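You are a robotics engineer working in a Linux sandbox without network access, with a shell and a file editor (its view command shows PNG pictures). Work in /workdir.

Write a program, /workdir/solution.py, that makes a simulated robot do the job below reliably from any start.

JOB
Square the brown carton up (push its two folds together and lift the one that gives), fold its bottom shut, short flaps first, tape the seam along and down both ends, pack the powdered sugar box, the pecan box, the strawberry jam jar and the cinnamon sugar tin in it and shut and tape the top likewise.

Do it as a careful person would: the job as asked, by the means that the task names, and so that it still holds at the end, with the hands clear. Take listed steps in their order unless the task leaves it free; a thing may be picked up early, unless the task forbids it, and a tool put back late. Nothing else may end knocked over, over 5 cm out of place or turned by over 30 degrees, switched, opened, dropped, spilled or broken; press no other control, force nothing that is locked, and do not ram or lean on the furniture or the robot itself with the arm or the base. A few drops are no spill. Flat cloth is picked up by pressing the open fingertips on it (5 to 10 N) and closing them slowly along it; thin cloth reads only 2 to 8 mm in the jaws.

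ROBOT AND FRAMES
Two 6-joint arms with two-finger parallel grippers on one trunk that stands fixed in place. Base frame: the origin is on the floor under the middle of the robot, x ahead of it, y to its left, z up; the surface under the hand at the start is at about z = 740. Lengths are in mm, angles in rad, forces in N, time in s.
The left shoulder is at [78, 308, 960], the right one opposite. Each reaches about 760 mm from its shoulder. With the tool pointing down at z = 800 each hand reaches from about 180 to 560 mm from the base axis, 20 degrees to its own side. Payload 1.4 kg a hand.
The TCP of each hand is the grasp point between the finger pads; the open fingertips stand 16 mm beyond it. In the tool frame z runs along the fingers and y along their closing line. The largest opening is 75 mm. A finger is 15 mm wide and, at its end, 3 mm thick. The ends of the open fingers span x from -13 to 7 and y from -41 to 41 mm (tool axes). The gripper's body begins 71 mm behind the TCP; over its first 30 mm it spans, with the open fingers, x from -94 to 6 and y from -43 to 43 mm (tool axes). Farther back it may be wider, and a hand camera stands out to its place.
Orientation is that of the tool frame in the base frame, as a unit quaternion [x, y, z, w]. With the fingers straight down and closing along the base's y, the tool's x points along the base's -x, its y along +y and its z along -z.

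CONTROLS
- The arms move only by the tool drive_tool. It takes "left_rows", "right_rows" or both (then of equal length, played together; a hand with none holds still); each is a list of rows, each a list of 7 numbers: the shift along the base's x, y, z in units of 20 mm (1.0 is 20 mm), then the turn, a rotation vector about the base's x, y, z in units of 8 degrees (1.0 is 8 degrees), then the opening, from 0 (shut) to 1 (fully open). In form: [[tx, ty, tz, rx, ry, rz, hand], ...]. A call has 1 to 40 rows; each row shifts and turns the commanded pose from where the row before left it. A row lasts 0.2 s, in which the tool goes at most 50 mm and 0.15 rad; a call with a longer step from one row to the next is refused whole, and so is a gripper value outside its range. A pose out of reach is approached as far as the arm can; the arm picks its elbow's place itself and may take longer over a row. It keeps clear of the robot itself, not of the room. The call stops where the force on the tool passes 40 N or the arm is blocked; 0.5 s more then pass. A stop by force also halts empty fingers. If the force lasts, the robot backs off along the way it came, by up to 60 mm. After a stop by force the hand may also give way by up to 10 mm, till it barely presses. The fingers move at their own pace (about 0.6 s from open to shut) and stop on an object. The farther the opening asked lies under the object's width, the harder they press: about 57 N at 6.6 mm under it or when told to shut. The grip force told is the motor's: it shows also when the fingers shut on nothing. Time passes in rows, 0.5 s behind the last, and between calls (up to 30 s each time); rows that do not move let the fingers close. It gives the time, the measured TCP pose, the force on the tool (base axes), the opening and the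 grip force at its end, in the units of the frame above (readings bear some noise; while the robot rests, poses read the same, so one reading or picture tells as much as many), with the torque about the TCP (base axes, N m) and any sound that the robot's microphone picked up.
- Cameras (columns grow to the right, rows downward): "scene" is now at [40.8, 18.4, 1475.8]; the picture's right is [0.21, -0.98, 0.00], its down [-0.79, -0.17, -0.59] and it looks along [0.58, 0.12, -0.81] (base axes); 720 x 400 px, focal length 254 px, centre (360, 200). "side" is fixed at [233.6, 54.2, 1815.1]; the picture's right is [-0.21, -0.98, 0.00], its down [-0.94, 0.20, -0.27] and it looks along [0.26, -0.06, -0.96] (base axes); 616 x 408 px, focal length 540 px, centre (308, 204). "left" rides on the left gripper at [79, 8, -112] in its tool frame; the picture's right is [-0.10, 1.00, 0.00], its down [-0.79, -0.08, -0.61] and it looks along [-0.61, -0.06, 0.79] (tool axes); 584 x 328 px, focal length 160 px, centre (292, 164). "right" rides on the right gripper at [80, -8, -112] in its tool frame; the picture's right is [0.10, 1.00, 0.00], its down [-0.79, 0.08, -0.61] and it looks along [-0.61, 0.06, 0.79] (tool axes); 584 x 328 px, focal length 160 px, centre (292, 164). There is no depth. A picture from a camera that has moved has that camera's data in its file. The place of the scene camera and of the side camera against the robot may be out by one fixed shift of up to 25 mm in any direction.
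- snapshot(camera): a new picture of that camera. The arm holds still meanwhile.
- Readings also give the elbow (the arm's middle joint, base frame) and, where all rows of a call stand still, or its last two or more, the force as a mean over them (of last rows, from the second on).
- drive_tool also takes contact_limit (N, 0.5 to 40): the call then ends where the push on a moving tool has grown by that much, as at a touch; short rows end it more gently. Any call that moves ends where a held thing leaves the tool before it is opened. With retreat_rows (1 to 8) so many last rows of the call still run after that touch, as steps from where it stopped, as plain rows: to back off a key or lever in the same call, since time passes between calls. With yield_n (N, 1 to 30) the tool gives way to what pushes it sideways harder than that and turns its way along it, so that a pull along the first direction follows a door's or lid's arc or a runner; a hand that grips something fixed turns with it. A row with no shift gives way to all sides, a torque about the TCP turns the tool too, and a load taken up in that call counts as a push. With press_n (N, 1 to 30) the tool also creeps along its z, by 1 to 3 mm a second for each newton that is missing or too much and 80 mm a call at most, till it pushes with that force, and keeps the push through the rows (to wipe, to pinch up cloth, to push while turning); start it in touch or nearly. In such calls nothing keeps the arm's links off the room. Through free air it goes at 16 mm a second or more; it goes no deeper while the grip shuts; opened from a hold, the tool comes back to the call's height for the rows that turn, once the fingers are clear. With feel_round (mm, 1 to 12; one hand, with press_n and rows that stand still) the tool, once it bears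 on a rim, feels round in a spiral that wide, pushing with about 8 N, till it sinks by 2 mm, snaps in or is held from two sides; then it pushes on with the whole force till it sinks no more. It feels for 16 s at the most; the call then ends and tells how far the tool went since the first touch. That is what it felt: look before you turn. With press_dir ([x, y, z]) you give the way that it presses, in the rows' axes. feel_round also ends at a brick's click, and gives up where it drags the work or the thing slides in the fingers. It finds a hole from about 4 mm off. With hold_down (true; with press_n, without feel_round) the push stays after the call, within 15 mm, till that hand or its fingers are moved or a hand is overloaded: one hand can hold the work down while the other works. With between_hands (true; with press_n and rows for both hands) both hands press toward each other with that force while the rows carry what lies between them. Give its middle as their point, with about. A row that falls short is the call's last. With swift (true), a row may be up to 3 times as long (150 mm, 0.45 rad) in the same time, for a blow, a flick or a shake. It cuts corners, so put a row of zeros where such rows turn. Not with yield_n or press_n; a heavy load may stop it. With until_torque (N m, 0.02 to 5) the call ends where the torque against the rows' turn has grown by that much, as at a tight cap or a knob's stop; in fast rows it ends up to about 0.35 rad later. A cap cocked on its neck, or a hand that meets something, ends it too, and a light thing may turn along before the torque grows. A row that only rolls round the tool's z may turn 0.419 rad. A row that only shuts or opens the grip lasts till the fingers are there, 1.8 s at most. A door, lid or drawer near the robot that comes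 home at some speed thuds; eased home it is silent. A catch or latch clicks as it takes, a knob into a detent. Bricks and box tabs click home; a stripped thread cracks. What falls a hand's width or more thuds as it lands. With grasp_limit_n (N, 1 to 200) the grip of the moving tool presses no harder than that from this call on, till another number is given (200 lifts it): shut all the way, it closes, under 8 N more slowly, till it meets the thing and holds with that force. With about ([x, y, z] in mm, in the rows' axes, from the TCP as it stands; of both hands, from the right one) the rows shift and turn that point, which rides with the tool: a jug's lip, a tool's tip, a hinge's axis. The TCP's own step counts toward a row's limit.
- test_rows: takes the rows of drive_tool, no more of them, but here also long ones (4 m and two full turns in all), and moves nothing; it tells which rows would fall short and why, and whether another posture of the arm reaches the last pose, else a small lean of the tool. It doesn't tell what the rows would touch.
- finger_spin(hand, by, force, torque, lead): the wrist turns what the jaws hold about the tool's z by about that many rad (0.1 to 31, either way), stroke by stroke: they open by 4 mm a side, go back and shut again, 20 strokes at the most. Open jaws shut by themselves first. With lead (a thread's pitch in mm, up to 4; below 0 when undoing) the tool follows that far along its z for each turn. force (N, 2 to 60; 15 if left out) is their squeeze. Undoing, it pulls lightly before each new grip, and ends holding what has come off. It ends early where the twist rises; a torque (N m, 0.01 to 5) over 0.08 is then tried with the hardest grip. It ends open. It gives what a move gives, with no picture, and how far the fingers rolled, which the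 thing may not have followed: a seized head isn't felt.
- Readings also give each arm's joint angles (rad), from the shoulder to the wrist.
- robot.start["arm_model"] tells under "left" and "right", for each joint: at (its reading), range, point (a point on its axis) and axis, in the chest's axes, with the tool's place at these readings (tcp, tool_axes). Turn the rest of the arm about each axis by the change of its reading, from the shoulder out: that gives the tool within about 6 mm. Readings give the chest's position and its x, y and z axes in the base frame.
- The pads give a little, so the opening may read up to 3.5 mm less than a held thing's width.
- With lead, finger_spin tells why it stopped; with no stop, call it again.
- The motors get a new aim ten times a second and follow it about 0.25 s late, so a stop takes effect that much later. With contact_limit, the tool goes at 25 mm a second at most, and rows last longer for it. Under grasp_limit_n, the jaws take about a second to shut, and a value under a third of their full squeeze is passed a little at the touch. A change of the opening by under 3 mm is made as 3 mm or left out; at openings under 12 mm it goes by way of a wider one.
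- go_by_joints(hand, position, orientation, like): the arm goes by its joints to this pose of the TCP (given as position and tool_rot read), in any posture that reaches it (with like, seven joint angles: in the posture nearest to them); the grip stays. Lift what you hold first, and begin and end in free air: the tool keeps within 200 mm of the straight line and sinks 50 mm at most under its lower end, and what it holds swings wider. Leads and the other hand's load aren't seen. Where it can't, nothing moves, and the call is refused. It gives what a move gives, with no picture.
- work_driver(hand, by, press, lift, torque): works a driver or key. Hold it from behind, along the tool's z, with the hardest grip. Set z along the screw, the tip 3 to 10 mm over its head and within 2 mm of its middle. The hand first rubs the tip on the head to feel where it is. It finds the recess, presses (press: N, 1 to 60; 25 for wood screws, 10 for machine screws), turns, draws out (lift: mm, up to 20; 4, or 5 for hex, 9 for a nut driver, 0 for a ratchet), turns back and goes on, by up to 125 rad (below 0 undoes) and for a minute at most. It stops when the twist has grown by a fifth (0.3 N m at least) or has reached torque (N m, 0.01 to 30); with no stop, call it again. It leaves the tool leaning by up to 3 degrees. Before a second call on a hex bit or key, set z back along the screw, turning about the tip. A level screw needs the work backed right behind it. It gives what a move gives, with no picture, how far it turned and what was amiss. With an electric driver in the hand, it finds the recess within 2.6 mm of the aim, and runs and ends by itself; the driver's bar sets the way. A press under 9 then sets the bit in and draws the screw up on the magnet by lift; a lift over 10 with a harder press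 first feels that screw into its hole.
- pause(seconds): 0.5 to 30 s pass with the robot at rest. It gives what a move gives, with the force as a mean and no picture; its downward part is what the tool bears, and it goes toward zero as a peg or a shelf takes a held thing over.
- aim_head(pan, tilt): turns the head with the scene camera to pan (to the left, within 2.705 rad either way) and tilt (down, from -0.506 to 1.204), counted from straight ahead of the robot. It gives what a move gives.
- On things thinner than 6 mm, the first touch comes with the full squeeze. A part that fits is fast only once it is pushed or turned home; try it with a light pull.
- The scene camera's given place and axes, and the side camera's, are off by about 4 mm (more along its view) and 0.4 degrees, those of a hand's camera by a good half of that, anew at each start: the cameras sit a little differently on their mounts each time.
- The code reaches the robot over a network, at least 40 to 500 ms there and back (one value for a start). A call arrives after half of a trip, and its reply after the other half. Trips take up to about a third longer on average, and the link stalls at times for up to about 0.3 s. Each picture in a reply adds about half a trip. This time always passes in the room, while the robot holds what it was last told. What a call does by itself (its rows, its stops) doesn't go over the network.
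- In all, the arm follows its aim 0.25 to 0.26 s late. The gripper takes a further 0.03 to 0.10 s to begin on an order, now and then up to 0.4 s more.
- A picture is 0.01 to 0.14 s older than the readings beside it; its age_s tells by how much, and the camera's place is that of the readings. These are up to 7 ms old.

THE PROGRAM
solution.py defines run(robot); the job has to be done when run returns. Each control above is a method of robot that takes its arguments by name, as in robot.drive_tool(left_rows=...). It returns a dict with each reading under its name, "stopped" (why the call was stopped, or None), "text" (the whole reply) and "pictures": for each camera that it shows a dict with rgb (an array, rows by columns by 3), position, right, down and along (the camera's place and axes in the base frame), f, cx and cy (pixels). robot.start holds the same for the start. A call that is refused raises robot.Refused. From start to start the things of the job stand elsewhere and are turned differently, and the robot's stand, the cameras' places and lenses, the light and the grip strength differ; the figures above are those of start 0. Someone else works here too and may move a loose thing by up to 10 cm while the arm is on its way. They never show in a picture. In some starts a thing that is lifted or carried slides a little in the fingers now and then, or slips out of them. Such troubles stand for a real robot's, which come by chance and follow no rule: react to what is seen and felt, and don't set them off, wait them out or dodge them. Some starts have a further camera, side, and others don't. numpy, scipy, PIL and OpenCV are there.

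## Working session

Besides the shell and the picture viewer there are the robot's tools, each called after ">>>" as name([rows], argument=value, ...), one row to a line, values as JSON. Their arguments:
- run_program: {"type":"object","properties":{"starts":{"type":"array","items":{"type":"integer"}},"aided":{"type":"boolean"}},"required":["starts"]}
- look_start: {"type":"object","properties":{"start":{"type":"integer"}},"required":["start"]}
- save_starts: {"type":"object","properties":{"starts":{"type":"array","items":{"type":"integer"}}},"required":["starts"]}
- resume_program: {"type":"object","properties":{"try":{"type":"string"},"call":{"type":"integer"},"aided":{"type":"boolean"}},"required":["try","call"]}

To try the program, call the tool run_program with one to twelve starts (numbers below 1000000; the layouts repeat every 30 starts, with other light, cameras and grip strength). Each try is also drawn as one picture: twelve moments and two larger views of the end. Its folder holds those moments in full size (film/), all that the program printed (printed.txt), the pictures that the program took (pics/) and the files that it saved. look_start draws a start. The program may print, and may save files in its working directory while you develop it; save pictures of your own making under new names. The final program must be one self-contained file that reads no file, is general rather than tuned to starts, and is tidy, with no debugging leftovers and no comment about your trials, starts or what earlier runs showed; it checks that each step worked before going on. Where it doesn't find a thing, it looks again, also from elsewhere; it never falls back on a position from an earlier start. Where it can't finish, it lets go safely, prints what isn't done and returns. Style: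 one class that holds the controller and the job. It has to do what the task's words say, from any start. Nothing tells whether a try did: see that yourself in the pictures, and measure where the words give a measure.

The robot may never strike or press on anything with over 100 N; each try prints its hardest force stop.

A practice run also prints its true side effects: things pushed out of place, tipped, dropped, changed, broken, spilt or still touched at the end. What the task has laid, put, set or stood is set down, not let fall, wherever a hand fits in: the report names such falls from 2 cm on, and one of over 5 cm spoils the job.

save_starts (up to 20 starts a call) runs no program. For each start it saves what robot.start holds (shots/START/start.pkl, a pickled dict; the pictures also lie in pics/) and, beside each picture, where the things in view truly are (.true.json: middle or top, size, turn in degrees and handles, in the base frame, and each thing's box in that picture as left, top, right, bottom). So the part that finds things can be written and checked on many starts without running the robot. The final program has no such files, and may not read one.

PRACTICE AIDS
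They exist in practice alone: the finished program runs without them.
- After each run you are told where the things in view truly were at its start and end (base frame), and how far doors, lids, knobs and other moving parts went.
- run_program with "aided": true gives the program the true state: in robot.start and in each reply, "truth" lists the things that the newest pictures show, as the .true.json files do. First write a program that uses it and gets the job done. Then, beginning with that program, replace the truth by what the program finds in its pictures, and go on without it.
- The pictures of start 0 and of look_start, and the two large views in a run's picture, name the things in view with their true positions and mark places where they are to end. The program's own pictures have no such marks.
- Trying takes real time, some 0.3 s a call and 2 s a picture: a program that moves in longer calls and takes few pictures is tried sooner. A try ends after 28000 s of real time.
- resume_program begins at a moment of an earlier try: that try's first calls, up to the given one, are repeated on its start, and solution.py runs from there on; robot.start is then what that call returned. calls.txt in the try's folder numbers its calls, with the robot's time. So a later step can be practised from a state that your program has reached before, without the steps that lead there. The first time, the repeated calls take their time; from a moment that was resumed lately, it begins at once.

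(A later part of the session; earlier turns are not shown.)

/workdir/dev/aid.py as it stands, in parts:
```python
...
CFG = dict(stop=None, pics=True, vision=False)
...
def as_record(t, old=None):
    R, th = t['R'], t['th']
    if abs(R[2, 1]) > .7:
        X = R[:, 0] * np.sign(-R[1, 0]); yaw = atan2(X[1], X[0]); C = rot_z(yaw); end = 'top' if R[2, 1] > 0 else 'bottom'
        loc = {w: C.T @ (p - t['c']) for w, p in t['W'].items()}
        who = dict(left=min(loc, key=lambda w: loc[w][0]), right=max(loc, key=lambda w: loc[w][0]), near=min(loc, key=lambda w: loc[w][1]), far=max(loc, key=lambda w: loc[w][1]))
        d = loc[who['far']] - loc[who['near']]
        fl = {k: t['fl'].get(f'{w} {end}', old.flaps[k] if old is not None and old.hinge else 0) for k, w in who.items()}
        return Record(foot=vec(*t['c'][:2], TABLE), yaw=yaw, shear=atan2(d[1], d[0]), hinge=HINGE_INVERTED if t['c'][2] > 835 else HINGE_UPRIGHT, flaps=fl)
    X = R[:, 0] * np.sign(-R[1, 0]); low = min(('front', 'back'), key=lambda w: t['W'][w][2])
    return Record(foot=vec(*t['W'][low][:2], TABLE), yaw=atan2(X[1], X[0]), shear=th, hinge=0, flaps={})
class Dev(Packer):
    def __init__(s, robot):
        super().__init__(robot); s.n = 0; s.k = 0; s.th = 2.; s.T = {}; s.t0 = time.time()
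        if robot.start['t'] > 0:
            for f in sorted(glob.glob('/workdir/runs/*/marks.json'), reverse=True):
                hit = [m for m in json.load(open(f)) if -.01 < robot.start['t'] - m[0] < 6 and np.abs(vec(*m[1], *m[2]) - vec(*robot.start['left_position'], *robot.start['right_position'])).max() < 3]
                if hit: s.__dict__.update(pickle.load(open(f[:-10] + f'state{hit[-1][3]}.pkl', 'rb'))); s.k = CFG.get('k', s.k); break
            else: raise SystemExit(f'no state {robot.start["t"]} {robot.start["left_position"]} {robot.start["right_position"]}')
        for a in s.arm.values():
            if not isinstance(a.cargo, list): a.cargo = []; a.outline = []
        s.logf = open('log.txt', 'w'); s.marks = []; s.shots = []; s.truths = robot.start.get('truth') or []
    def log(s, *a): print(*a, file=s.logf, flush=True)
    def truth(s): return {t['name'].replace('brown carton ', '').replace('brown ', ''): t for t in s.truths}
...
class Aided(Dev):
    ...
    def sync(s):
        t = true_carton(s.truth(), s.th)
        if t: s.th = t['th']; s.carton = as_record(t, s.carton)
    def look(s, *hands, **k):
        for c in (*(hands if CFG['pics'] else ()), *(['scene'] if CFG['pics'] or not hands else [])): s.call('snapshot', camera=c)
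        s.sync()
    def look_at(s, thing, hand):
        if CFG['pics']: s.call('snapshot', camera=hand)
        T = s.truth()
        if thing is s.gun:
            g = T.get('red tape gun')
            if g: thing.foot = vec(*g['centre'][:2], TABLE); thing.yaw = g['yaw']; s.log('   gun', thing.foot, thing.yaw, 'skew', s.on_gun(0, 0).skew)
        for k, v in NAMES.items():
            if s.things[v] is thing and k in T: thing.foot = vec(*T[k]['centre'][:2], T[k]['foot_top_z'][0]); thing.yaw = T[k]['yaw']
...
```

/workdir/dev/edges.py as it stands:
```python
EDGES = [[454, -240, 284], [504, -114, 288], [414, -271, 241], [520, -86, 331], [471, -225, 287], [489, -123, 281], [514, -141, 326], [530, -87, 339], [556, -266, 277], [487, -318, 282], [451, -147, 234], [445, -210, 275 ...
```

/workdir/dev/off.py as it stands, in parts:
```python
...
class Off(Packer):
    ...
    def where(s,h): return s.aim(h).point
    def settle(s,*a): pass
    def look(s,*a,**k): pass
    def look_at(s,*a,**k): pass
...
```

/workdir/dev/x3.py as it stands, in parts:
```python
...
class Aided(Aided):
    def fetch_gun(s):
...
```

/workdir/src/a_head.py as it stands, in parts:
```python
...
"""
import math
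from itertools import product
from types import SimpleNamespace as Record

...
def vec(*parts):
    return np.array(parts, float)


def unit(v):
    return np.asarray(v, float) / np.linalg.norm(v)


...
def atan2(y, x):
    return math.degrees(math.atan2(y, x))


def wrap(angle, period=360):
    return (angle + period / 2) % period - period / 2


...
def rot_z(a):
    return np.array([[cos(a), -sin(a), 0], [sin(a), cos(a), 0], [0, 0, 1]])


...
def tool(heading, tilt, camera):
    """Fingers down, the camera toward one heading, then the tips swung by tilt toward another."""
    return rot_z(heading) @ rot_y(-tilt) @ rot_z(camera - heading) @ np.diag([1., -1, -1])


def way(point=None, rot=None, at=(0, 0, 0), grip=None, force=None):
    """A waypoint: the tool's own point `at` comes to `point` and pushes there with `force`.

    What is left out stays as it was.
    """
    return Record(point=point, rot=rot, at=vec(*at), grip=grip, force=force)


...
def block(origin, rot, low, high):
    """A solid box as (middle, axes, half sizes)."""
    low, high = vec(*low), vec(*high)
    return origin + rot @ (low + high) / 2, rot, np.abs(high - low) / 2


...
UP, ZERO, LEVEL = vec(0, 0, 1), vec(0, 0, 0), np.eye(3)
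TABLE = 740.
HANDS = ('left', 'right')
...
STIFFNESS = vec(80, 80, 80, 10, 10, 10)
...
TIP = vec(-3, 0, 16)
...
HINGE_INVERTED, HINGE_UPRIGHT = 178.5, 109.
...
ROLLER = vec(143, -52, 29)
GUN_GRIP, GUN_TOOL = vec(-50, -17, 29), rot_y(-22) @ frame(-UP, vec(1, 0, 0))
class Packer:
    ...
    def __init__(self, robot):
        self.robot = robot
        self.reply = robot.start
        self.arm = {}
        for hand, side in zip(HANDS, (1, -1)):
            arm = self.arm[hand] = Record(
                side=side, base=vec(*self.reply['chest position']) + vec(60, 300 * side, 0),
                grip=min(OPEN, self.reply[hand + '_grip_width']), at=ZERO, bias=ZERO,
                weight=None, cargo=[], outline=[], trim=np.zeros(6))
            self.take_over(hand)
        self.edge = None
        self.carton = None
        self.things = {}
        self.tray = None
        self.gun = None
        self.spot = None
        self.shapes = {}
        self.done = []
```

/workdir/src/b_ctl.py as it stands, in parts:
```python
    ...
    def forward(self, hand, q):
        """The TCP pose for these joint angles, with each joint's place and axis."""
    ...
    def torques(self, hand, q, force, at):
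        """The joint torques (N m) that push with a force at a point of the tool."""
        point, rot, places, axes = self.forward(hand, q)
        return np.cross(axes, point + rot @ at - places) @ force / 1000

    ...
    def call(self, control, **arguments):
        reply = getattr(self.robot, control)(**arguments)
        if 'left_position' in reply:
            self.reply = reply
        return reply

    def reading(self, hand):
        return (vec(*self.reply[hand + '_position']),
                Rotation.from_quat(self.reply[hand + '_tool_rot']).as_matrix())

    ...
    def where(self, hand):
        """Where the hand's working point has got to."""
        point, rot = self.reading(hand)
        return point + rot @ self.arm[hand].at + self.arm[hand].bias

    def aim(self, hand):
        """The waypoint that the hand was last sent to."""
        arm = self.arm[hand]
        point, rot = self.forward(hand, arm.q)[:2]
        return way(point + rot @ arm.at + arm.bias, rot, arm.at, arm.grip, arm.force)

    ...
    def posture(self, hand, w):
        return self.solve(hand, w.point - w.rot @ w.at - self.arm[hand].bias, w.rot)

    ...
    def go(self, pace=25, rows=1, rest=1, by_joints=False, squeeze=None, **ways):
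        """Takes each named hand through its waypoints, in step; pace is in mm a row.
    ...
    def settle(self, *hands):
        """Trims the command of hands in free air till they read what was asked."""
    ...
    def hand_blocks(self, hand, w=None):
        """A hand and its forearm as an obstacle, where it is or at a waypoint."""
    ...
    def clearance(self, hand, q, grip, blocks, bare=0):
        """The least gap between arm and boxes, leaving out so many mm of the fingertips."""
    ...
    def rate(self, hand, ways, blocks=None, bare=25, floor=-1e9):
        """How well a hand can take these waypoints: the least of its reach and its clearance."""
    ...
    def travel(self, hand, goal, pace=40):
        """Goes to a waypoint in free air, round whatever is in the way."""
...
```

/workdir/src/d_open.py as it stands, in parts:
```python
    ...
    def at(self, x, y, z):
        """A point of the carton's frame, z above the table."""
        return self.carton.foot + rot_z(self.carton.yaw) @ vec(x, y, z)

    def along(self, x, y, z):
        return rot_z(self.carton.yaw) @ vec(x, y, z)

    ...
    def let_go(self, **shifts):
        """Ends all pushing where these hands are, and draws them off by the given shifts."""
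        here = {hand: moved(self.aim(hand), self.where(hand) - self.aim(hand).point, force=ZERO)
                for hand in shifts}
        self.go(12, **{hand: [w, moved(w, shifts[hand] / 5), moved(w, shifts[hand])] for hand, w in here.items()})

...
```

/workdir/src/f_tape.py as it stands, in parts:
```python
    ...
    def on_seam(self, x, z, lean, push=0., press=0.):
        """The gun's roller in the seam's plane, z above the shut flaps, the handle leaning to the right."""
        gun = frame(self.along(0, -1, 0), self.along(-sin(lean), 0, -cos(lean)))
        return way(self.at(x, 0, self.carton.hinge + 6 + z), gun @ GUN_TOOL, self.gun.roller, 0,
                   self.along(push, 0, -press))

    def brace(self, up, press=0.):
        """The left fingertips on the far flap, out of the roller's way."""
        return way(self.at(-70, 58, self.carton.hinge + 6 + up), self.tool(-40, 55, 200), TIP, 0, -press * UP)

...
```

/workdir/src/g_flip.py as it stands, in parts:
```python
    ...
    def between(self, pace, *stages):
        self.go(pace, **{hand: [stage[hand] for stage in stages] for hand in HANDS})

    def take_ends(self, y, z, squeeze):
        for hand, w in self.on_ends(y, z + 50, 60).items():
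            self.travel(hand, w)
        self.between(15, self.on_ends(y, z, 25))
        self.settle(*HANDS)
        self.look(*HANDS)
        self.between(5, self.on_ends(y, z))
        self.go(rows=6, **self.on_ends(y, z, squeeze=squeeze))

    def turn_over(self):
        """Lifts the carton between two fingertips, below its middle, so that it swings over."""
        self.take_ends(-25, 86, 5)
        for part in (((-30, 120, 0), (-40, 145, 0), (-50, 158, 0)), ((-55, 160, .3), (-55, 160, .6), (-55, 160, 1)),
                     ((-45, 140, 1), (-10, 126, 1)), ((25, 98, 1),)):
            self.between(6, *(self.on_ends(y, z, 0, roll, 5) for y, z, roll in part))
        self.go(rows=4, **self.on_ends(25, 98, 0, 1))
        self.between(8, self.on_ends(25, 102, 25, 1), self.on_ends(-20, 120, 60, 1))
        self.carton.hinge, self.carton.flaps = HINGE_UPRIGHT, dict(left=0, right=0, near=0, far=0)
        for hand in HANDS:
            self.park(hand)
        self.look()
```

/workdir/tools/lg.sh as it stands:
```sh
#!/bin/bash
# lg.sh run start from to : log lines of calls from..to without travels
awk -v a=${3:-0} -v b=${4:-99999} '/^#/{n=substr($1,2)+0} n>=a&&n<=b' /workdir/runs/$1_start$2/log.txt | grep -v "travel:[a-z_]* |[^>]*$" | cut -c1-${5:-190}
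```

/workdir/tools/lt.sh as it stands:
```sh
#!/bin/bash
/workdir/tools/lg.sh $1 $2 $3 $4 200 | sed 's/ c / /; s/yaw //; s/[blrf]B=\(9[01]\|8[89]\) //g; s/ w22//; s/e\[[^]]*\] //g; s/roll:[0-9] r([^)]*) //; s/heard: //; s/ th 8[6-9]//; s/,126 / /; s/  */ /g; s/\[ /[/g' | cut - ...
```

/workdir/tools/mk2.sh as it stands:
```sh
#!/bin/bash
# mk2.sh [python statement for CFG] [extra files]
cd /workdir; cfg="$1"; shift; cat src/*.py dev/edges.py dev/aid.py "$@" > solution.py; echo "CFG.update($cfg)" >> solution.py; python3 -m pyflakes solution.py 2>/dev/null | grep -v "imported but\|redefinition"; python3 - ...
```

```bash
cd /workdir; tools/lt.sh 083 0 130 200 | head -50
```

```text
#132 F[0 1 -1] R[79 -3 25] | 440,-259 -57 fT=6
#133 F[0 0 -1] R[84 1 16] | 440,-259 -57 fT=6
#134 F[0 0 -2] R[86 2 9] | 440,-259 -57 fT=6 >>rip
#135 F[0 1 -5] R[85 3 10] | 440,-259 -57 fT=6
#136 F[0 0 -4] R[85 -1 10] | 440,-259 -57 fT=6
#137 F[0 0 -4] R[87 -0 9] | 440,-259 -57 fT=6
#138 F[0 -1 -4] R[93 1 10] | 440,-259 -57 fT=6
#139 F[-1 1 -7] R[94 -2 9] | 440,-259 -57 fT=6
#140 F[-1 1 -5] R[69 -1 10] | 440,-259 -57 fT=6 >>rip
#141 F[-1 1 -6] R[49 1 10] | 440,-259 -57 fT=6 >>rip
#142 F[-1 1 -6] R[29 1 10] | 440,-259 -57 fT=6 >>rip
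#146 let_go:4 l(-76,-7,215) F[0 0 0] w30 R[30 1 9] | 440,-259 -57 fT=6
#147 lay_tape:12 l(-76,55,189) F[2 0 -10] w0 R[27 -1 10] | 440,-258 -57 fT=4
#148 F[0 1 -6] R[6 -1 9] | 440,-258 -57 fT=3 >>rip, rip
#149 F[0 1 -6] R[-16 -2 9] | 440,-258 -57 fT=3 >>rip
#150 F[0 0 -5] R[-33 -3 9] | 440,-258 -57 fT=3 >>rip
#151 F[-1 -1 -3] R[-50 -0 9] | 440,-258 -57 fT=3 >>rip
#152 F[-2 -2 -1] R[-69 -3 9] | 440,-258 -57 fT=3 >>rip
#153 F[-1 -1 -3] R[-87 -2 9] | 440,-258 -57 fT=3 >>rip
#154 F[-1 -1 -2] R[-98 -2 9] | 440,-258 -57 fT=3 >>rip
#158 F[0 0 1] R[-102 6 21] | 440,-258 -57 bT=2 fT=3
#159 F[-4 2 5] R[-111 -19 27] | 441,-257 -57 bT=3 >>the left forearm leant on something, up to 7 N
#160 F[-2 4 8] R[-132 -16 -4] | 450,-253,130 -56 up [0, -100, -5] bT=4 >>the left forearm leant on something, up to 11 N
#161 F[3 4 0] R[-128 -1 -7] | 452,-252,131 -56 up [0, -100, -7] bT=4 >>the left forearm leant on something, up to 11 N
#162 F[2 1 0] R[-123 12 -11] | 446,-256,127 -56 bT=4 >>the left forearm leant on something, up to 6 N
lean -64.0343335583612
#163 lay_tape:18 l(-76,45,189) F[1 -1 -10] w0 R[-122 13 -10] | 444,-256,127 -56 bT=4
#164 F[1 0 1] R[-114 2 -10] | 453,-256,127 -52 bT=4
#165 F[1 0 0] R[-115 -9 -3] | 471,-254,127 -42 bT=3
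#166 F[2 1 -1] R[-116 -12 -3] | 487,-250,127 -34 bT=3
#167 F[3 1 -1] R[-112 -13 2] | 503,-244,127 -26 bT=3
FAILED moved
```

```bash
cd /workdir; cat > /tmp/a.py <<'E'
exec(open('/workdir/dev/off.py').read())
P=Off(0,verbose=False)
P.carton=Record(foot=vec(440,-250,TABLE),yaw=-57,shear=90,hinge=HINGE_INVERTED,flaps=dict(left=90,right=90,near=90,far=90))
P.fetch_gun()
for spot in ((440,-255,-57),(435,-225,-55),(420,-215,-45),(450,-200,-45),(430,-180,-50)):
  print(spot)
  for hinge in (HINGE_INVERTED,HINGE_UPRIGHT):
    P.carton=Record(foot=vec(*spot[:2],TABLE),yaw=spot[2],shear=90,hinge=hinge,flaps=dict(left=90,right=90,near=90,far=90))
    qs=[P.posture('right',P.on_seam(*s)) for s in ((-96,22,-50),(-128,12,-58),(-115,-12,-62),(-115,-48,-62))]
    res=[]
    for x,y in ((-50,8),):
      for h,t,c in product((-30,-45,-60,-75,-90),(35,45,55,65),(180,135,90,225)):
        w=way(P.at(x,y,hinge+6),P.tool(h,t,h+c),TIP,0,P.along(-1,0,-8))
        r=P.rate('left',[w]); 
        if r<0: continue
        B=P.hand_blocks('left',w); cl=min(P.clearance('right',q,0,B) for q,_ in qs[1:])
        q=P.posture('left',w)[0]; push=np.degrees(P.torques('left',q,-UP,TIP)/STIFFNESS); lead=np.linalg.norm(P.forward('left',q+push)[0]-P.forward('left',q)[0])
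        res.append((round(min(r*3,cl)),round(r),round(cl),round(lead,1),h,t,c))
    print('  ',hinge,'right m',round(min(m for _,m in qs)),P.forward('right',qs[-1][0])[2][4],sorted(res,reverse=True)[:4])
E
python3 /tmp/a.py
```

```text
(440, -255, -57)
   178.5 right m 17 [ 128.  -28. 1046.] [(-4, 16, -4, np.float64(7.9), -45, 65, 225), (-10, 24, -10, np.float64(8.8), -30, 55, 225), (-10, 13, -10, np.float64(8.6), -60, 65, 135), (-11, 41, -11, np.float64(10.2), -30, 65, 180)]
   109.0 right m 11 [128. -28. 977.] [(-4, 22, -4, np.float64(8.0), -45, 65, 225), (-8, 7, -8, np.float64(7.8), -45, 55, 225), (-10, 30, -10, np.float64(9.0), -30, 55, 225), (-10, 21, -10, np.float64(8.8), -60, 65, 135)]
(435, -225, -55)
   178.5 right m 21 [ 116.   -9. 1046.] [(-4, 30, -4, np.float64(7.5), -45, 65, 225), (-6, 10, -6, np.float64(7.3), -60, 65, 180), (-8, 16, -8, np.float64(7.3), -45, 55, 225), (-10, 35, -10, np.float64(8.4), -30, 55, 225)]
   109.0 right m 15 [116.  -9. 977.] [(-4, 34, -4, np.float64(7.6), -45, 65, 225), (-5, 9, -5, np.float64(7.1), -45, 45, 225), (-6, 20, -6, np.float64(7.5), -60, 65, 180), (-8, 29, -8, np.float64(8.0), -30, 45, 225)]
(420, -215, -45)
   178.5 right m 10 [  68.  -58. 1046.] [(10, 31, 10, np.float64(7.1), -60, 65, 225), (4, 9, 4, np.float64(6.9), -75, 65, 180), (2, 19, 2, np.float64(6.9), -60, 55, 225), (-2, 24, -2, np.float64(7.3), -45, 45, 225)]
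   109.0 right m 2 [ 68. -58. 977.] [(10, 36, 10, np.float64(7.1), -60, 65, 225), (4, 19, 4, np.float64(7.1), -75, 65, 180), (2, 27, 2, np.float64(7.0), -60, 55, 225), (1, 17, 1, np.float64(6.8), -45, 35, 225)]
(450, -200, -45)
   178.5 right m 12 [  98.  -43. 1046.] [(10, 23, 10, np.float64(7.0), -60, 65, 225), (2, 7, 2, np.float64(6.8), -60, 55, 225), (-2, 17, -2, np.float64(7.2), -45, 45, 225), (-4, 43, -4, np.float64(8.0), -45, 65, 225)]
   109.0 right m 6 [ 98. -43. 977.] [(10, 29, 10, np.float64(7.0), -60, 65, 225), (4, 3, 4, np.float64(7.0), -75, 65, 180), (2, 19, 2, np.float64(7.0), -60, 55, 225), (1, 9, 1, np.float64(6.6), -45, 35, 225)]
(430, -180, -50)
   178.5 right m 24 [  93.    7. 1046.] [(10, 24, 10, np.float64(6.5), -60, 65, 225), (2, 12, 2, np.float64(6.2), -60, 55, 225), (-2, 24, -2, np.float64(6.5), -45, 45, 225), (-3, 3, -3, np.float64(5.7), -45, 35, 225)]
   109.0 right m 18 [ 93.   7. 977.] [(10, 30, 10, np.float64(6.5), -60, 65, 225), (2, 22, 2, np.float64(6.3), -60, 55, 225), (0, 20, 0, np.float64(6.1), -45, 35, 225), (-1, 12, -1, np.float64(6.0), -60, 45, 225)]
```

```bash
cd /workdir
cat > /tmp/a.py <<'E'
exec(open('/workdir/dev/off.py').read())
P=Off(0,verbose=False)
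def test(hand,f,spots=((435,-225,-55),(450,-250,-58))):
  worst=99;wk=None
  for spot in spots:
   for hinge in (HINGE_INVERTED,HINGE_UPRIGHT):
    for half,oth in ((74,104),(104,74)):
     for sw,out in ((-95,25),(-92,0),(-45,0),(3,0),(3,25)):
      foot=vec(*spot[:2],TABLE); A=rot_z(spot[2]+sw); sg=-1 if hand=='left' else 1
      rot,at,grip=f(sw); 
      w=way(foot+A@vec(sg*(half+out),0,hinge-32),rot_z(spot[2])@rot,at,grip,A@vec(-sg*4*(out==0),0,0))
      r=P.rate(hand,[w],[block(foot,A,(-half,-oth,0),(half,oth,hinge+6)),block(ZERO,LEVEL,(0,-900,600),(1200,900,TABLE+45))],bare=40)
      if r<worst: worst=r;wk=(spot[0],hinge,half,sw,out)
      if worst<0: return worst,wk
  return worst,wk
res=[]
for h0,k,t,c,kc in product((0,-10),(.3,.4,.5,.6),(55,62,70),(90,135,180,225),(0,)):
  r=test('left',lambda sw:(tool(h0+k*sw,t,h0+k*sw+c),TIP,0)); res.append((round(r[0]),h0,k,t,c,r[1]))
for x in sorted(res,reverse=True)[:6]: print(x)
res=[]
for h0,h1,t,c in product((70,90),(115,125,135,145),(35,45,55),(0,45,90,135,180,225,270)):
  hh=lambda sw:h1+(h1-h0)*sw/90
  r=test('right',lambda sw:(tool(hh(sw),t,hh(sw)+c),TIP,0)); res.append((round(r[0]),h0,h1,t,c,r[1]))
for x in sorted(res,reverse=True)[:8]: print(x)
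E
python3 /tmp/a.py
```

```text
(0, 0, 0.4, 62, 180, (435, 178.5, 74, -92, 0))
(0, -10, 0.3, 62, 180, (435, 178.5, 74, -92, 0))
(-1, 0, 0.5, 70, 135, (435, 109.0, 74, -95, 25))
(-1, 0, 0.4, 70, 180, (435, 178.5, 74, -92, 0))
(-1, 0, 0.4, 70, 135, (435, 109.0, 74, -95, 25))
(-1, 0, 0.4, 70, 90, (435, 178.5, 74, -95, 25))
(10, 90, 135, 35, 180, (450, 178.5, 104, 3, 0))
(9, 90, 125, 35, 180, (450, 178.5, 104, 3, 0))
(6, 90, 125, 35, 90, (450, 178.5, 104, 3, 0))
(5, 90, 115, 35, 90, (450, 178.5, 104, 3, 0))
(4, 90, 125, 45, 135, (435, 109.0, 104, -95, 25))
(4, 70, 125, 35, 180, (435, 109.0, 104, -95, 25))
(3, 90, 125, 45, 90, (435, 109.0, 104, -95, 25))
(3, 70, 135, 35, 180, (435, 109.0, 104, -95, 25))
```

```bash
cd /workdir; cat > /tmp/a.py <<'E'
exec(open('/workdir/dev/off.py').read())
P=Off(0,verbose=False)
def test(hand,f,off,spots=((435,-225,-55),(450,-245,-58))):
  worst=99;wk=None
  for spot in spots:
   for hinge in (HINGE_INVERTED,HINGE_UPRIGHT):
    for half,oth in ((74,104),(104,74)):
     for sw,out in ((-95,20),(-92,0),(-45,0),(3,0),(3,20)):
      foot=vec(*spot[:2],TABLE); A=rot_z(spot[2]+sw); sg=-1 if hand=='left' else 1
      rot,at,grip=f(sw); 
      w=way(foot+A@vec(sg*(half+out),off,hinge-30),rot_z(spot[2])@rot,at,grip,A@vec(-sg*3*(out==0),0,0))
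      r=P.rate(hand,[w],[block(foot,A,(-half,-oth,0),(half,oth,hinge+6)),block(ZERO,LEVEL,(0,-900,600),(1200,900,TABLE+45))],bare=40)
      if r<worst: worst=r;wk=(spot[0],hinge,half,sw,out,round(P.posture(hand,w)[1]))
      if worst<-5: return worst,wk
  return worst,wk
res=[]
for off,h0,k,t,c in product((-30,-45),(0,-15),(.2,.3,.4,.5),(55,65,75),(90,135,180,225)):
  r=test('left',lambda sw:(tool(h0+k*sw,t,h0+k*sw+c),TIP,0),off); res.append((round(r[0]),off,h0,k,t,c,r[1]))
for x in sorted(res,reverse=True)[:8]: print(x)
res=[]
for off,h0,h1,t,c in product((0,-20),(80,100),(125,135,145),(28,35,42),(135,160,180,200)):
  hh=lambda sw:h1+(h1-h0)*sw/90
  r=test('right',lambda sw:(tool(hh(sw),t,hh(sw)+c),TIP,0),off); res.append((round(r[0]),off,h0,h1,t,c,r[1]))
for x in sorted(res,reverse=True)[:8]: print(x)
E
python3 /tmp/a.py
```

```text
(6, -45, -15, 0.3, 65, 135, (450, 178.5, 74, -92, 0, 19))
(4, -30, 0, 0.4, 65, 135, (450, 178.5, 74, -92, 0, 21))
(4, -45, 0, 0.4, 65, 135, (450, 178.5, 74, -92, 0, 24))
(2, -30, -15, 0.2, 65, 135, (450, 178.5, 74, -92, 0, 23))
(2, -45, 0, 0.4, 55, 135, (450, 178.5, 104, -95, 20, 1))
(2, -45, 0, 0.3, 65, 225, (450, 109.0, 104, -95, 20, 8))
(2, -45, -15, 0.2, 65, 135, (450, 178.5, 74, -92, 0, 26))
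(0, -30, 0, 0.2, 55, 180, (450, 178.5, 74, -92, 0, 16))
(12, 0, 100, 135, 35, 180, (450, 178.5, 104, 3, 0, 16))
(12, 0, 100, 135, 28, 180, (450, 178.5, 104, 3, 0, 16))
(12, 0, 80, 135, 28, 180, (450, 178.5, 104, 3, 0, 16))
(12, -20, 100, 135, 35, 180, (450, 178.5, 104, 3, 0, 17))
(12, -20, 100, 135, 28, 180, (450, 178.5, 104, 3, 0, 18))
(12, -20, 80, 135, 28, 180, (450, 178.5, 104, 3, 0, 17))
(10, 0, 100, 135, 42, 180, (435, 109.0, 104, -95, 20, 6))
(10, 0, 100, 135, 35, 160, (450, 178.5, 104, 3, 0, 13))
```

```bash
cd /workdir; python3 - <<'E'
s=open('/tmp/a.py').read().split('res=[]')[0]
s+='''
res=[]
for off,h0,h1,t,c,g in product((-30,),(-20,-30,-40),(5,15),(55,65,75),(160,180,200),(40,75)):
  hh=lambda sw:h1+(h1-h0)*sw/90
  def f(sw):
    R=tool(hh(sw),t,hh(sw)+c); return R,(-3,-np.sign(R[1,1])*(g/2+3),16),g
  r=test('left',f,off); res.append((round(r[0]),off,h0,h1,t,c,g,r[1]))
for x in sorted(res,reverse=True)[:12]: print(x)
'''
exec(s)
E
```

```text
(-2, -30, -20, 15, 65, 160, 75, (450, 178.5, 104, -92, 0, 14))
(-2, -30, -20, 5, 65, 160, 75, (450, 178.5, 104, -92, 0, 14))
(-4, -30, -20, 15, 65, 160, 40, (450, 178.5, 104, -92, 0, 18))
(-4, -30, -20, 5, 65, 160, 40, (450, 178.5, 104, -92, 0, 18))
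(-8, -30, -20, 15, 65, 180, 75, (435, 109.0, 74, -95, 20, 23))
(-8, -30, -20, 15, 65, 180, 40, (435, 109.0, 74, -95, 20, 26))
(-8, -30, -20, 15, 55, 180, 40, (450, 178.5, 74, -95, 20, -5))
(-8, -30, -20, 5, 65, 180, 75, (435, 109.0, 74, -95, 20, 23))
(-8, -30, -20, 5, 65, 180, 40, (435, 109.0, 74, -95, 20, 26))
(-8, -30, -30, 15, 65, 180, 75, (435, 109.0, 74, -95, 20, 15))
(-8, -30, -30, 15, 65, 180, 40, (435, 109.0, 74, -95, 20, 19))
(-8, -30, -30, 5, 65, 180, 75, (435, 109.0, 74, -95, 20, 15))
```

```bash
cd /workdir; cat > /tmp/b.py <<'E'
exec(open('/workdir/dev/off.py').read())
P=Off(0,verbose=False); hand='left'
for spot in ((435,-225,-55),(450,-245,-58)):
 for hinge in (HINGE_INVERTED,HINGE_UPRIGHT):
  for half,oth in ((74,104),(104,74)):
   o=''
   for h,t,c,g,off in ((-25,65,180,75,-30),(-42,65,135,0,-45),(-42,65,180,0,-45),(-35,75,180,0,-45)):
    sw=-92;foot=vec(*spot[:2],TABLE); A=rot_z(spot[2]+sw); R=tool(h,t,h+c)
    w=way(foot+A@vec(-half,off,hinge-30),rot_z(spot[2])@R,(-3,-np.sign(R[1,1])*(g/2+3)*(g>0),16),g,A@vec(3,0,0))
    q,m=P.posture(hand,w)
    o+=f' | m{m:.0f} led{P.rate(hand,[w]):.0f} cart{P.clearance(hand,q,g,[block(foot,A,(-half,-oth,0),(half,oth,hinge+6))],40):.0f} q{q[3:]}'
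   print(spot[0],hinge,half,o)
E
python3 /tmp/b.py
```

```text
435 178.5 74  | m22 led34 cart6 q[  2. -40.  23.] | m28 led42 cart6 q[  7. -52.  82.] | m21 led32 cart12 q[ 16. -53.  39.] | m31 led47 cart11 q[-19. -53.  21.]
435 178.5 104  | m19 led29 cart6 q[  7. -42.  25.] | m25 led38 cart17 q[ 13. -55.  86.] | m17 led26 cart13 q[ 23. -55.  42.] | m29 led43 cart15 q[-15. -56.  23.]
435 109.0 74  | m24 led36 cart6 q[ -9. -40.  23.] | m30 led45 cart6 q[ -4. -52.  82.] | m24 led35 cart12 q[  5. -53.  39.] | m32 led48 cart11 q[-29. -53.  21.]
435 109.0 104  | m21 led32 cart6 q[ -4. -42.  25.] | m27 led40 cart17 q[  3. -55.  86.] | m20 led30 cart13 q[ 12. -55.  42.] | m29 led44 cart15 q[-24. -56.  23.]
450 178.5 74  | m12 led18 cart6 q[ 13. -42.  25.] | m20 led30 cart6 q[ 18. -54.  86.] | m10 led14 cart12 q[ 30. -55.  42.] | m24 led36 cart11 q[-10. -55.  23.]
450 178.5 104  | m5 led8 cart6 q[ 21. -44.  27.] | m15 led23 cart17 q[ 26. -56.  90.] | m-3 led-4 cart13 q[ 46. -57.  46.] | m20 led31 cart15 q[ -4. -58.  25.]
450 109.0 74  | m15 led22 cart6 q[  3. -42.  25.] | m22 led33 cart6 q[  8. -54.  86.] | m13 led20 cart12 q[ 18. -55.  42.] | m25 led37 cart11 q[-20. -55.  23.]
450 109.0 104  | m9 led14 cart6 q[ 10. -44.  27.] | m17 led26 cart17 q[ 15. -56.  90.] | m6 led9 cart13 q[ 29. -57.  46.] | m21 led32 cart15 q[-14. -58.  25.]
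```

```bash
cd /workdir; python3 - <<'E'
s=open('src/f_tape.py').read()
i=s.index('    def brace(')
s=s[:i]+'''    def backstop(self, out=0., push=0.):
        """The left fingertips on the left end wall, across from the roller."""
        return way(self.at(-104 - out, 0, self.carton.hinge - 22), self.tool(0, 62, 180), TIP, 0,
                   self.along(push, 0, 0))

    def roll(self, pace, *stops, **others):
        """Takes the roller through stops in the seam's plane; tells how often tape was heard to unroll."""
        before = self.rips
        self.go(pace, right=[self.on_seam(*stop) for stop in stops], **others)
        return self.rips - before

    def roll_seam(self, end):
        """Presses the roller on the right end of the seam and rolls it along."""
        self.roll(6, (85, 30, 22))
        self.settle('right')
        self.look('right')
        rips = self.roll(3, (85, 11, 22), (85, 11, 22, 0, 5))
        self.look('right')
        rips += self.roll(3, (96, 11, 22, 0, 5.5))
        for x in np.linspace(96, end, 3)[1:]:
            self.look('right')
            rips += self.roll(4, (x, 11, 12 + x / 10, 0, 5.5))
        self.roll(8, (end, 11, 12), (end, 45, 15))
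        return rips

    def roll_end(self):
        """Rolls tape up the right end wall while the left hand backs the carton."""
        self.travel('left', self.backstop(45))
        self.travel('right', self.on_seam(145, -46, 28), 30)
        self.settle(*HANDS)
        self.look(*HANDS)
        self.roll(5, (122, -46, 28), left=self.backstop(7))
        self.look('right')
        self.roll(3, (115, -46, 28), left=self.backstop())
        rips = self.roll(4, (115, -46, 28, -2.5), (115, -46, 28, -5.5), left=[self.backstop(0, 2), self.backstop(0, 5)])
        self.look('right')
        rips += self.roll(3, (115, -48, 28, -5.5), (115, -27, 28, -5.5))
        self.look('right')
        rips += self.roll(3, (115, -7, 28, -5.5))
        self.roll(3, (115, -5, 28, -1), (113, 12, 26), (105, 25, 24), left=self.backstop())
        self.let_go(left=self.along(-45, 0, 10))
        return rips

    def tape(self):
        self.fetch_gun()
        self.travel('right', self.on_seam(85, 50, 22), 30)
        self.log('tack', self.roll_seam(20))
        self.let_go(left=self.along(-40, 0, 40))
        for half in range(2):
            if half:
                self.bring_to_spot(1)
                self.bring_to_spot(1)
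                self.fetch_gun()
            self.log('end', self.roll_end())
            self.log('seam', self.roll_seam(-15))
            self.return_gun()
            self.look()
'''
open('src/f_tape.py','w').write(s)
s=open('src/g_flip.py').read()
i=s.index('    def take_ends(')
s=s[:i]+'''    def on_walls(self, foot, facing, half, out=0., squeeze=0.):
        """A fingertip of each hand on opposite walls; the right one's wall looks toward `facing`."""
        swing, z = .4 * (facing - self.spot.yaw), self.carton.hinge - 20
        left, right = (foot + rot_z(facing) @ p for p in (vec(-half - out, -42, z), vec(half + out, 0, z - 8)))
        line, heading = unit(right - left) * squeeze, self.spot.yaw + swing
        return dict(left=way(left, tool(heading, 53 + z / 7.5, heading + 180), TIP, 0, line),
                    right=way(right, tool(heading + 135, 33, heading - 45), TIP, 0, -line))

    def bring_to_spot(self, quarters=0):
        """Slides the standing carton onto the work spot between two fingertips, with a quarter turn or none."""
        carton, spot = self.carton, self.spot
        facing = spot.yaw - 90 * quarters + wrap(carton.yaw - spot.yaw, 90)
        half = 104 if abs(wrap(facing - carton.yaw, 180)) < 45 else 74
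        for hand, w in self.on_walls(carton.foot, facing, half, 30).items():
            self.travel(hand, w)
        self.settle(*HANDS)
        self.look(*HANDS)
        carton = self.carton
        facing += wrap(carton.yaw - facing, 90)
        self.between(5, self.on_walls(carton.foot, facing, half))
        self.go(rows=4, **self.on_walls(carton.foot, facing, half, squeeze=4))
        tips = [self.where(hand) - self.aim(hand).point for hand in HANDS]
        self.between(7, *(self.on_walls(carton.foot + (spot.foot - carton.foot) * u, facing + (spot.yaw - facing) * u,
                                        half, squeeze=4) for u in np.linspace(0, 1, 2 + 6 * quarters)[1:]))
        self.log('   lag', *(rot_z(spot.yaw).T @ (self.where(hand) - self.aim(hand).point) for hand in HANDS), tips)
        yaw = carton.yaw + spot.yaw - facing
        carton.foot, carton.yaw = spot.foot, spot.yaw + wrap(yaw - spot.yaw + 45, 180) - 45
        self.let_go(left=rot_z(spot.yaw) @ vec(-40, 0, 10), right=rot_z(spot.yaw) @ vec(30, -20, 20))
        self.look()

'''+s[i:]
open('src/g_flip.py','w').write(s)
s=open('src/b_ctl.py').read()
s=s.replace("""            self.reply = reply
        return reply""","""            self.reply = reply
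        self.rips += len(re.findall(r'\\brip\\b', reply.get('text', '')))
        return reply""")
open('src/b_ctl.py','w').write(s)
s=open('src/a_head.py').read()
s=s.replace("import math\n","import math\nimport re\n").replace("        self.done = []\n","        self.rips = 0\n")
open('src/a_head.py','w').write(s)
s=open('dev/aid.py').read()
s=s.replace("""        for c in (*(hands if CFG['pics'] else ()), *(['scene'] if CFG['pics'] or not hands else [])): s.call('snapshot', camera=c)
        s.sync()
""","""        for c in (*(hands if CFG['pics'] else ()), *(['scene'] if CFG['pics'] or not hands else [])): s.call('snapshot', camera=c)
        s.sync(); g = s.truth().get('red tape gun')
        if 'right' in hands and s.gun.held and g:
            G = s.reading('right')[1] @ GUN_TOOL.T; u = unit(vec(*g['handles'][0]) - g['centre']); u0 = unit(vec(-94, -17, 0))
            G = Rotation.align_vectors([u, G[:, 2]], [u0, UP], [10, 1])[0].as_matrix()
            s.arm['right'].bias = s.arm['right'].bias + g['centre'] + G @ (ROLLER - vec(0, 0, 29)) - s.where('right')
    def return_gun(s):
        s.arm['right'].bias = ZERO; super().return_gun()
""")
s=s.replace("X = R[:, 0] * np.sign(-R[1, 0]); yaw = atan2(X[1], X[0]); C = rot_z(yaw)","X = R[:, 0] * np.sign(R[:, 0] @ rot_z(old.yaw if old is not None else -80)[:, 0]); yaw = atan2(X[1], X[0]); C = rot_z(yaw)")
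open('dev/aid.py','w').write(s)
s=open('dev/off.py').read()
s=s.replace("    def settle(s,*a): pass","    def settle(s,*a): pass\n    def log(s,*a): pass")
open('dev/off.py','w').write(s)
E
python3 dev/s5.py 0 q | head -60
```

```text
fold the short bottom flaps
   fold_short:13 n17 r ik 40 carton 6;
   fold_short:13 n17 r ik 32 carton 6;
fold the long bottom flaps
   roll_long:9 n26 l ik 31 carton -0;
   fold_longs:6T n15 r ik 40 carton 6;
   leave_long:1 n4 l ik 32 carton 1;
   roll_long:9 n25 l ik 31 carton 6;
   leave_long:1 n4 l ik 32 carton 1;
tape the bottom
   between:1 n7 l ik 42 carton 8; r ik 42 carton 5;
   bring_to_spot:12 n4 l ik 46 carton 8; r ik 47 carton 5;
   between:1 n21 l ik 49 carton -2; r ik 36 carton -2;
   let_go:4 n6 l ik 49 carton 26; r ik 23 carton -2;
   between:1 n28 l ik 45 carton 7; r ik 28 carton -2;
   let_go:4 n6 l ik 38 room2 26; r ik 14 carton 4;
   fetch_gun:1T n34 r ik 9 carton -1;
turn the carton over
   between:1 n12 l ik 33 carton 23; r ik -16 room1 16;
   park:3T n12 r ik -6 room1 37;
fold the short top flaps
   fold_short:13 n17 r ik 63 carton 6;
   fold_short:13 n17 r ik 46 carton 6;
fold the long top flaps
   roll_long:9 n26 l ik 14 carton -0;
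   fold_longs:6T n15 r ik 53 carton 6;
   leave_long:1 n4 l ik 14 carton 1;
   leave_long:2 n6 l ik 0 carton 10;
   roll_long:4T n11 l ik 4 room2 16;
   roll_long:9 n25 l ik 14 carton 6;
   leave_long:1 n4 l ik 14 carton 1;
   leave_long:2 n6 l ik 1 carton 10;
   fold_longs:17 n28 l ik 2 carton 50;
tape the top
   bring_to_spot:6T n12 l ik 37 room7 3;
   between:1 n7 l ik 38 room7 3; r ik 27 carton 5;
   bring_to_spot:12 n4 l ik 41 carton 6; r ik 33 carton 5;
   between:1 n21 l ik 45 carton -2; r ik 35 carton -2;
   let_go:4 n6 l ik 56 carton 22; r ik 39 carton -2;
   bring_to_spot:6T n12 l ik 32 room7 3;
   between:1 n7 l ik 33 room7 3; r ik 21 carton 7;
   bring_to_spot:12 n4 l ik 37 room7 3; r ik 26 carton 7;
   between:1 n28 l ik 41 room7 4; r ik 28 carton -2;
   let_go:4 n6 l ik 44 carton 24; r ik 34 carton 4;
   fetch_gun:1T n35 r ik 9 carton -0;
   roll_end:3T n34 r ik 9 carton -1;
```

```bash
cd /workdir; sed -i 's/right=rot_z(spot.yaw) @ vec(30, -20, 20))/right=rot_z(spot.yaw) @ vec(35, -35, 50))/' src/g_flip.py; sed -i 's/self.between(8, self.on_ends(25, 102, 25, 1), self.on_ends(-20, 120, 60, 1))/self.between(8, self.on_ends(25, 102, 22, 1), self.on_ends(-50, 125, 35, 1))/' src/g_flip.py; sed -i "s/s.n = 0; s.k = 0;/s.n = 0; s.k = 0; s.rips = 0;/" dev/aid.py; tools/mk2.sh "stop=8,pics=True"
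```

```text
(no output)
```

>>> resume_program(try="079_start0", call=117, aided=true)

```text
start 0: the program ran to its end; ended at 570 s after 170 calls; force stops 0; side effects: none; picture: runs/084_start0/film.png
truly, at the start (base frame, mm): brown carton middle [454.0, -240.0, 742.0], turned -102.0 degrees; powdered sugar box middle [575.0, 171.0, 762.0], turned -152.0 degrees; brown carton inside top [405.0, -230.0, 813.0], turned -102.0 degrees; pecan box middle [491.0, 125.0, 760.0], turned -152.0 degrees; strawberry jam jar middle [622.0, 85.0, 766.0], turned -152.0 degrees; cinnamon sugar tin middle [538.0, 39.0, 764.0], turned -152.0 degrees; brown carton front bottom flap middle [364.0, -221.0, 742.0], turned to 0.0 degrees (shut 90.0, open 0.0); brown carton left bottom flap middle [374.0, -193.0, 748.0], turned to 0.0 degrees (shut 90.0, open 0.0); brown carton back bottom flap middle [335.0, -358.0, 751.0], turned to 0.0 degrees (shut 90.0, open 0.0); brown carton left wall middle [460.0, -211.0, 748.0], turned to 2.0 degrees (shut 90.0, open 0.0); brown carton back wall middle [424.0, -377.0, 751.0], turned to 178.0 degrees (shut 90.0, open 0.0); brown carton left top flap middle [545.0, -229.0, 748.0], turned to 0.0 degrees (shut 90.0, open 0.0); brown carton front top flap middle [543.0, -260.0, 742.0], turned to 0.0 degrees (shut 90.0, open 0.0); yellow napkin middle [486.0, 499.0, 764.0], its own corners [[453.0, 529.0, 741.0], [474.0, 381.0, 745.0], [515.0, 525.0, 799.0], [494.0, 623.0, 729.0]], 22% lying open; brown carton back top flap middle [514.0, -396.0, 751.0], turned to 0.0 degrees (shut 90.0, open 0.0); red tape gun middle [509.0, -581.0, 769.0], turned 13.0 degrees
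truly, at the end (base frame, mm): brown carton middle [446.0, -350.0, 844.0], turned 162.0 degrees; powdered sugar box middle [575.0, 171.0, 762.0], turned -152.0 degrees; brown carton inside top [363.0, -376.0, 841.0], turned 162.0 degrees; pecan box middle [491.0, 125.0, 760.0], turned -152.0 degrees; strawberry jam jar middle [622.0, 85.0, 766.0], turned -152.0 degrees; cinnamon sugar tin middle [550.0, 57.0, 764.0], turned -125.0 degrees; brown carton back bottom flap middle [327.0, -371.0, 845.0], turned to 90.0 degrees (shut 90.0, open 0.0); brown carton right bottom flap middle [359.0, -377.0, 910.0], turned to 89.7 degrees (shut 90.0, open 0.0); brown carton front bottom flap middle [396.0, -393.0, 842.0], turned to 89.7 degrees (shut 90.0, open 0.0); brown carton back wall middle [309.0, -307.0, 843.0], turned to 92.4 degrees (shut 90.0, open 0.0); brown carton right wall middle [374.0, -327.0, 945.0], turned to 87.6 degrees (shut 90.0, open 0.0); brown carton left bottom flap middle [366.0, -380.0, 777.0], turned to 89.7 degrees (shut 90.0, open 0.0); brown carton left wall middle [382.0, -330.0, 742.0], turned to 87.6 degrees (shut 90.0, open 0.0); brown carton right top flap middle [400.0, -244.0, 945.0], turned to 1.0 degrees (shut 90.0, open 0.0); brown carton back top flap middle [337.0, -220.0, 843.0], turned to 1.4 degrees (shut 90.0, open 0.0); yellow napkin middle [486.0, 499.0, 764.0], its own corners [[453.0, 529.0, 741.0], [474.0, 381.0, 745.0], [515.0, 525.0, 799.0], [494.0, 623.0, 729.0]], 22% lying open
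truly, parts that move: brown carton front bottom flap turns from 90 (shut) to 0 (open) degrees: 0 at the start, 0 to 90.3 on the way, 89.7 at the end; brown carton left bottom flap turns from 90 (shut) to 0 (open) degrees: 0 at the start, 0 to 90.1 on the way, 89.7 at the end; brown carton back bottom flap turns from 90 (shut) to 0 (open) degrees: 0 at the start, 0 to 90.3 on the way, 90 at the end; brown carton left wall turns from 90 (shut) to 0 (open) degrees: 2 at the start, 2 to 87.8 on the way, 87.6 at the end; brown carton back wall turns from 90 (shut) to 0 (open) degrees: 178 at the start, 92.2 to 178 on the way, 92.4 at the end; brown carton left top flap turns from 90 (shut) to 0 (open) degrees: 0 at the start, -0.7 to 0 on the way, -0.7 at the end; brown carton front top flap turns from 90 (shut) to 0 (open) degrees: 0 at the start, 0 to 6.3 on the way, 0.2 at the end; brown carton back top flap turns from 90 (shut) to 0 (open) degrees: 0 at the start, -12 to 1.9 on the way, 1.4 at the end
6@117 7@270 end@287 real 209s | c 378,-329,104 yaw -10 th 88 up [100, 1, -4] bB=90 fB=90 lB=90 rB=90
```

```bash
cd /workdir; tools/lt.sh 084 0 128 400 | grep -v "^#[0-9]* \(fetch_gun\|return_gun\)" | head -90
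```

```text
#130 F[0 0 -5] R[89 1 10] | 440,-259 -57 fT=6 >>rip
#133 F[0 -1 -5] R[90 1 10] | 440,-259 -57 fT=6
#136 F[-1 1 -7] R[70 -3 9] | 440,-259 -57 fT=6 >>rip
#139 F[-1 1 -7] R[31 2 9] | 440,-259 -57 fT=6 >>rip, rip
#140 F[0 0 -1] R[20 2 46] | 440,-259 -57 fT=6
tack 4
#141 let_go:4 l(-101,-7,228) F[0 0 0] w30 R[20 -3 46] | 444,-256 -57 fT=2
#143 travel:roll_end | 444,-256 -57 fT=2 >>snap
#150 roll:3 l(-113,-1,156) F[3 0 -2] w0 r(122,1,140) F[-1 0 -1] R[124 -0 -43] | 444,-256 -57 bT=2 fT=2
#153 roll:3 l(-106,-1,157) F[2 0 -1] w0 r(116,1,140) F[0 0 -1] R[114 2 -44] | 444,-256 -57 bT=2 fT=2
#154 roll:3 l(-103,-1,162) F[7 0 -2] w0 r(107,-1,137) F[-5 0 0] R[114 -2 -49] | 439,-257,127 -54 >>rip
#157 F[-6 1 -1] R[113 -3 -23] | 438,-259,128 -53 >>rip
#160 F[-8 0 -2] R[113 -3 -26] | 437,-260,128 -53 rB=90
#161 roll:3 l(-112,1,149) F[3 0 -1] w0 r(110,-8,181) F[-2 1 -2] R[112 -9 -5] | 432,-252,127 -51 rB=90
#162 let_go:4 l(-157,2,161) F[1 0 0] w0 R[111 -11 0] | 422,-240 -51 rB=90
end 2
#163 F[2 7 -2] R[113 2 37] | 422,-240 -51 rB=90
#165 settle:roll_seam l(-157,2,160) F[0 0 0] w0 r(82,-8,214) F[4 8 2] R[100 -10 30] | 422,-240 -51 >>stopped in row 3 (right hand)
#166 settle:roll_seam r(83,-9,213) F[-3 1 -6] R[100 -10 30] | 422,-240 -51 >>right hand out of reach, approached as far as the arm
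#169 F[1 15 -15] R[99 -10 31] | 422,-240 -51 >>right hand out of reach, approached as far as the arm can: row 1 (row 1: j
#172 F[1 10 -14] R[97 2 48] | 422,-240 -51 >>right hand out of reach, approached as far as the arm can: row 3 (row 3: joint 3
#175 F[-6 26 -36] R[89 17 82] | 422,-240 -51 >>right hand out of reach, approached as far as the arm can: row 2 (row 2: joi
#178 F[-17 50 -67] R[84 26 112] | 422,-240 -51 >>right hand out of reach, approached as far as the arm can: row 3 (row 3
#179 F[-9 36 -41] R[75 31 149] | 422,-240 -51 >>right hand out of reach, approached as far as the arm can: row 2 (row 2:
seam 0
#180 travel:return_gun | 422,-240 -51 >>right hand out of reach, approached as far as the arm can: row 5 (row 5: joint 3 at its en
#188 travel:bring_to_spot | 414,-211 -43 >>right hand out of reach, approached as far as the arm can: row 2 (row 2: joint 3 at its
#193 between:1 l(-44,104,158) F[7 -4 -4] w0 r(134,-52,588) F[42 75 -53] w0 | 414,-211 -43 >>right hand out of reach, approached as
#194 bring_to_spot:12 l(-40,98,163) F[13 -12 -7] w0 r(132,-52,580) F[91 193 -76] w0 | 414,-211 -43 >>right hand out of reach, appr
#195 between:1 l(-39,95,165) F[15 -10 -7] w0 r(125,-54,586) F[64 121 -67] w0 | 414,-211 -43 >>right hand out of reach, approached 
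 lag [-0. -1. -0.] [0. -0. 0.] [array([0., -0., 0.]), array([-0., 0., 0.])]
#196 let_go:4 l(-73,-119,195) F[-1 -2 0] w0 r(80,120,567) F[-4 2 0] w0 | 414,-211 -43 rB=90
#206 between:1 l(42,-73,160) F[2 -1 1] w0 r(9,76,151) F[-1 3 6] w0 | 417,-208 -43 rB=90
#207 bring_to_spot:12 l(42,-72,161) F[2 3 1] w0 r(9,73,153) F[0 -1 7] w0 | 417,-208,127 -42 rB=90
#208 between:1 l(59,17,168) F[-25 5 -9] w0 r(-94,16,152) F[4 2 8] w0 | 431,-217,127 -137 up [0, -100, -2] rB=90
 lag [-4. 3. 9.] [-3. -5. 2.] [array([-1., -2., 2.]), array([-6., 6., 2.])]
#209 let_go:4 l(40,-115,198) F[0 18 -7] w0 r(46,101,202) F[2 0 10] w0 | 425,-218 -138 rB=90
 gun [547. -394. 740.] 104.0 skew 0
#219 travel:roll_end | 419,-211 -134 >>left hand out of reach, approached as far as the arm can: row 22 (row 22: joint 4 at its en
#227 roll:3 l(-102,-57,149) F[1 3 -1] w0 r(118,15,178) F[-7 7 -9] w0 | 418,-215 -134 >>left hand out of reach, approached as far a
#230 roll:3 l(-89,-75,90) F[-1 0 2] w0 r(94,35,188) F[3 -4 0] w0 | 415,-223 -133 rB=90
#231 roll:3 l(-65,-74,97) F[-1 0 2] w0 r(52,15,219) F[2 -3 -2] w0 R[-25 45 -79] | 414,-231 -134 rB=90
#234 F[22 -21 10] w0 R[-49 54 -79] | 414,-232 -134 rB=90
#235 F[11 -16 -1] w0 R[-43 52 -78] | 414,-232 -134 rB=90
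#238 F[-2 -3 3] w0 R[-69 62 -86] | 414,-233 -134 rB=90
#239 F[-4 -2 3] w0 R[-105 75 -126] | 414,-233 -134 rB=90
#240 roll:3 l(-84,-87,84) F[-2 -2 3] w0 r(694,-116,340) F[-13 -2 3] w0 | 414,-233 -134 rB=90
#241 let_go:4 l(-125,-86,55) F[-1 1 1] w0 | 414,-233 -134 rB=90
end 0
#242 F[-10 -1 1] w0 | 414,-233 -134 rB=90
#248 F[-4 1 -2] w0 | 414,-233 -134 rB=90
#251 F[-9 -1 1] w0 | 414,-233 -134 rB=90
#254 F[-101 251 31] w0 | 414,-233 -134 >>right hand out of reach, approached as far as the arm can: row 14 (row 14: joi
#257 F[-4 2 -1] w0 | 414,-233 -134 rB=90
#258 F[60 129 -99] w0 | 414,-233 -134 >>right hand out of reach, approached as far as the arm can: row 16 (row 16: joint 
#259 F[127 144 -93] w0 | 414,-233 -134 >>right hand out of reach, approached as far as the arm can: row 23 (row 23: joint 1
seam 0
#260 travel:return_gun | 414,-233 -134 >>right hand out of reach, approached as far as the arm can: row 10 (row 10: joint 4 at its
== 7 turn the carton over (call 270)
#271 travel:take_ends | 398,-227 -129 >>left hand out of reach, approached as far as the arm can: row 35 (row 35: joint 6 at its e
#273 between:1 l(-138,-44,107) F[6 2 0] w0 r(149,29,194) F[-168 177 -106] w75 | 398,-227 -129 >>left hand out of reach, approached
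#277 between:1 l(-89,-56,77) F[1 1 -1] w0 r(64,69,201) F[2 -3 0] w75 | 396,-233 -124 rB=90
#278 take_ends:7 l(-65,-63,76) F[0 2 0] w0 r(52,60,207) F[7 -8 2] w75 | 382,-247 -119 rB=90
#279 between:1 l(-71,-47,179) F[-1 -2 0] w0 r(85,-41,210) F[2 -3 1] w75 | 381,-248 -119 rB=90
#280 between:1 l(-64,-45,213) F[-36 -166 54] w0 r(86,-45,197) F[32 -23 18] w75 | 381,-248 -119 >>left hand out of reach, approache
#281 between:1 l(-60,-42,200) F[-42 -187 55] w0 r(78,-39,195) F[12 -6 4] w75 | 383,-249 -119 >>left hand out of reach, approached 
#282 between:1 l(-60,-42,179) F[-60 -271 70] w0 r(66,4,190) F[-5 10 -10] w75 | 418,-260,124 -115 up [0, -100, 2] bT=-12 rT=2 >>lef
#283 turn_over:6 l(-61,-41,180) F[-49 -204 54] w0 r(64,16,189) F[2 9 -11] w75 | 430,-262,124 -111 up [0, -100, 2] bT=-9 rT=2 >>rig
#284 between:1 l(-61,-40,179) F[-58 -224 56] w0 r(64,16,189) F[72 -28 25] w75 | 430,-262,124 -111 up [0, -100, 2] bT=-9 rT=2 >>rig
```

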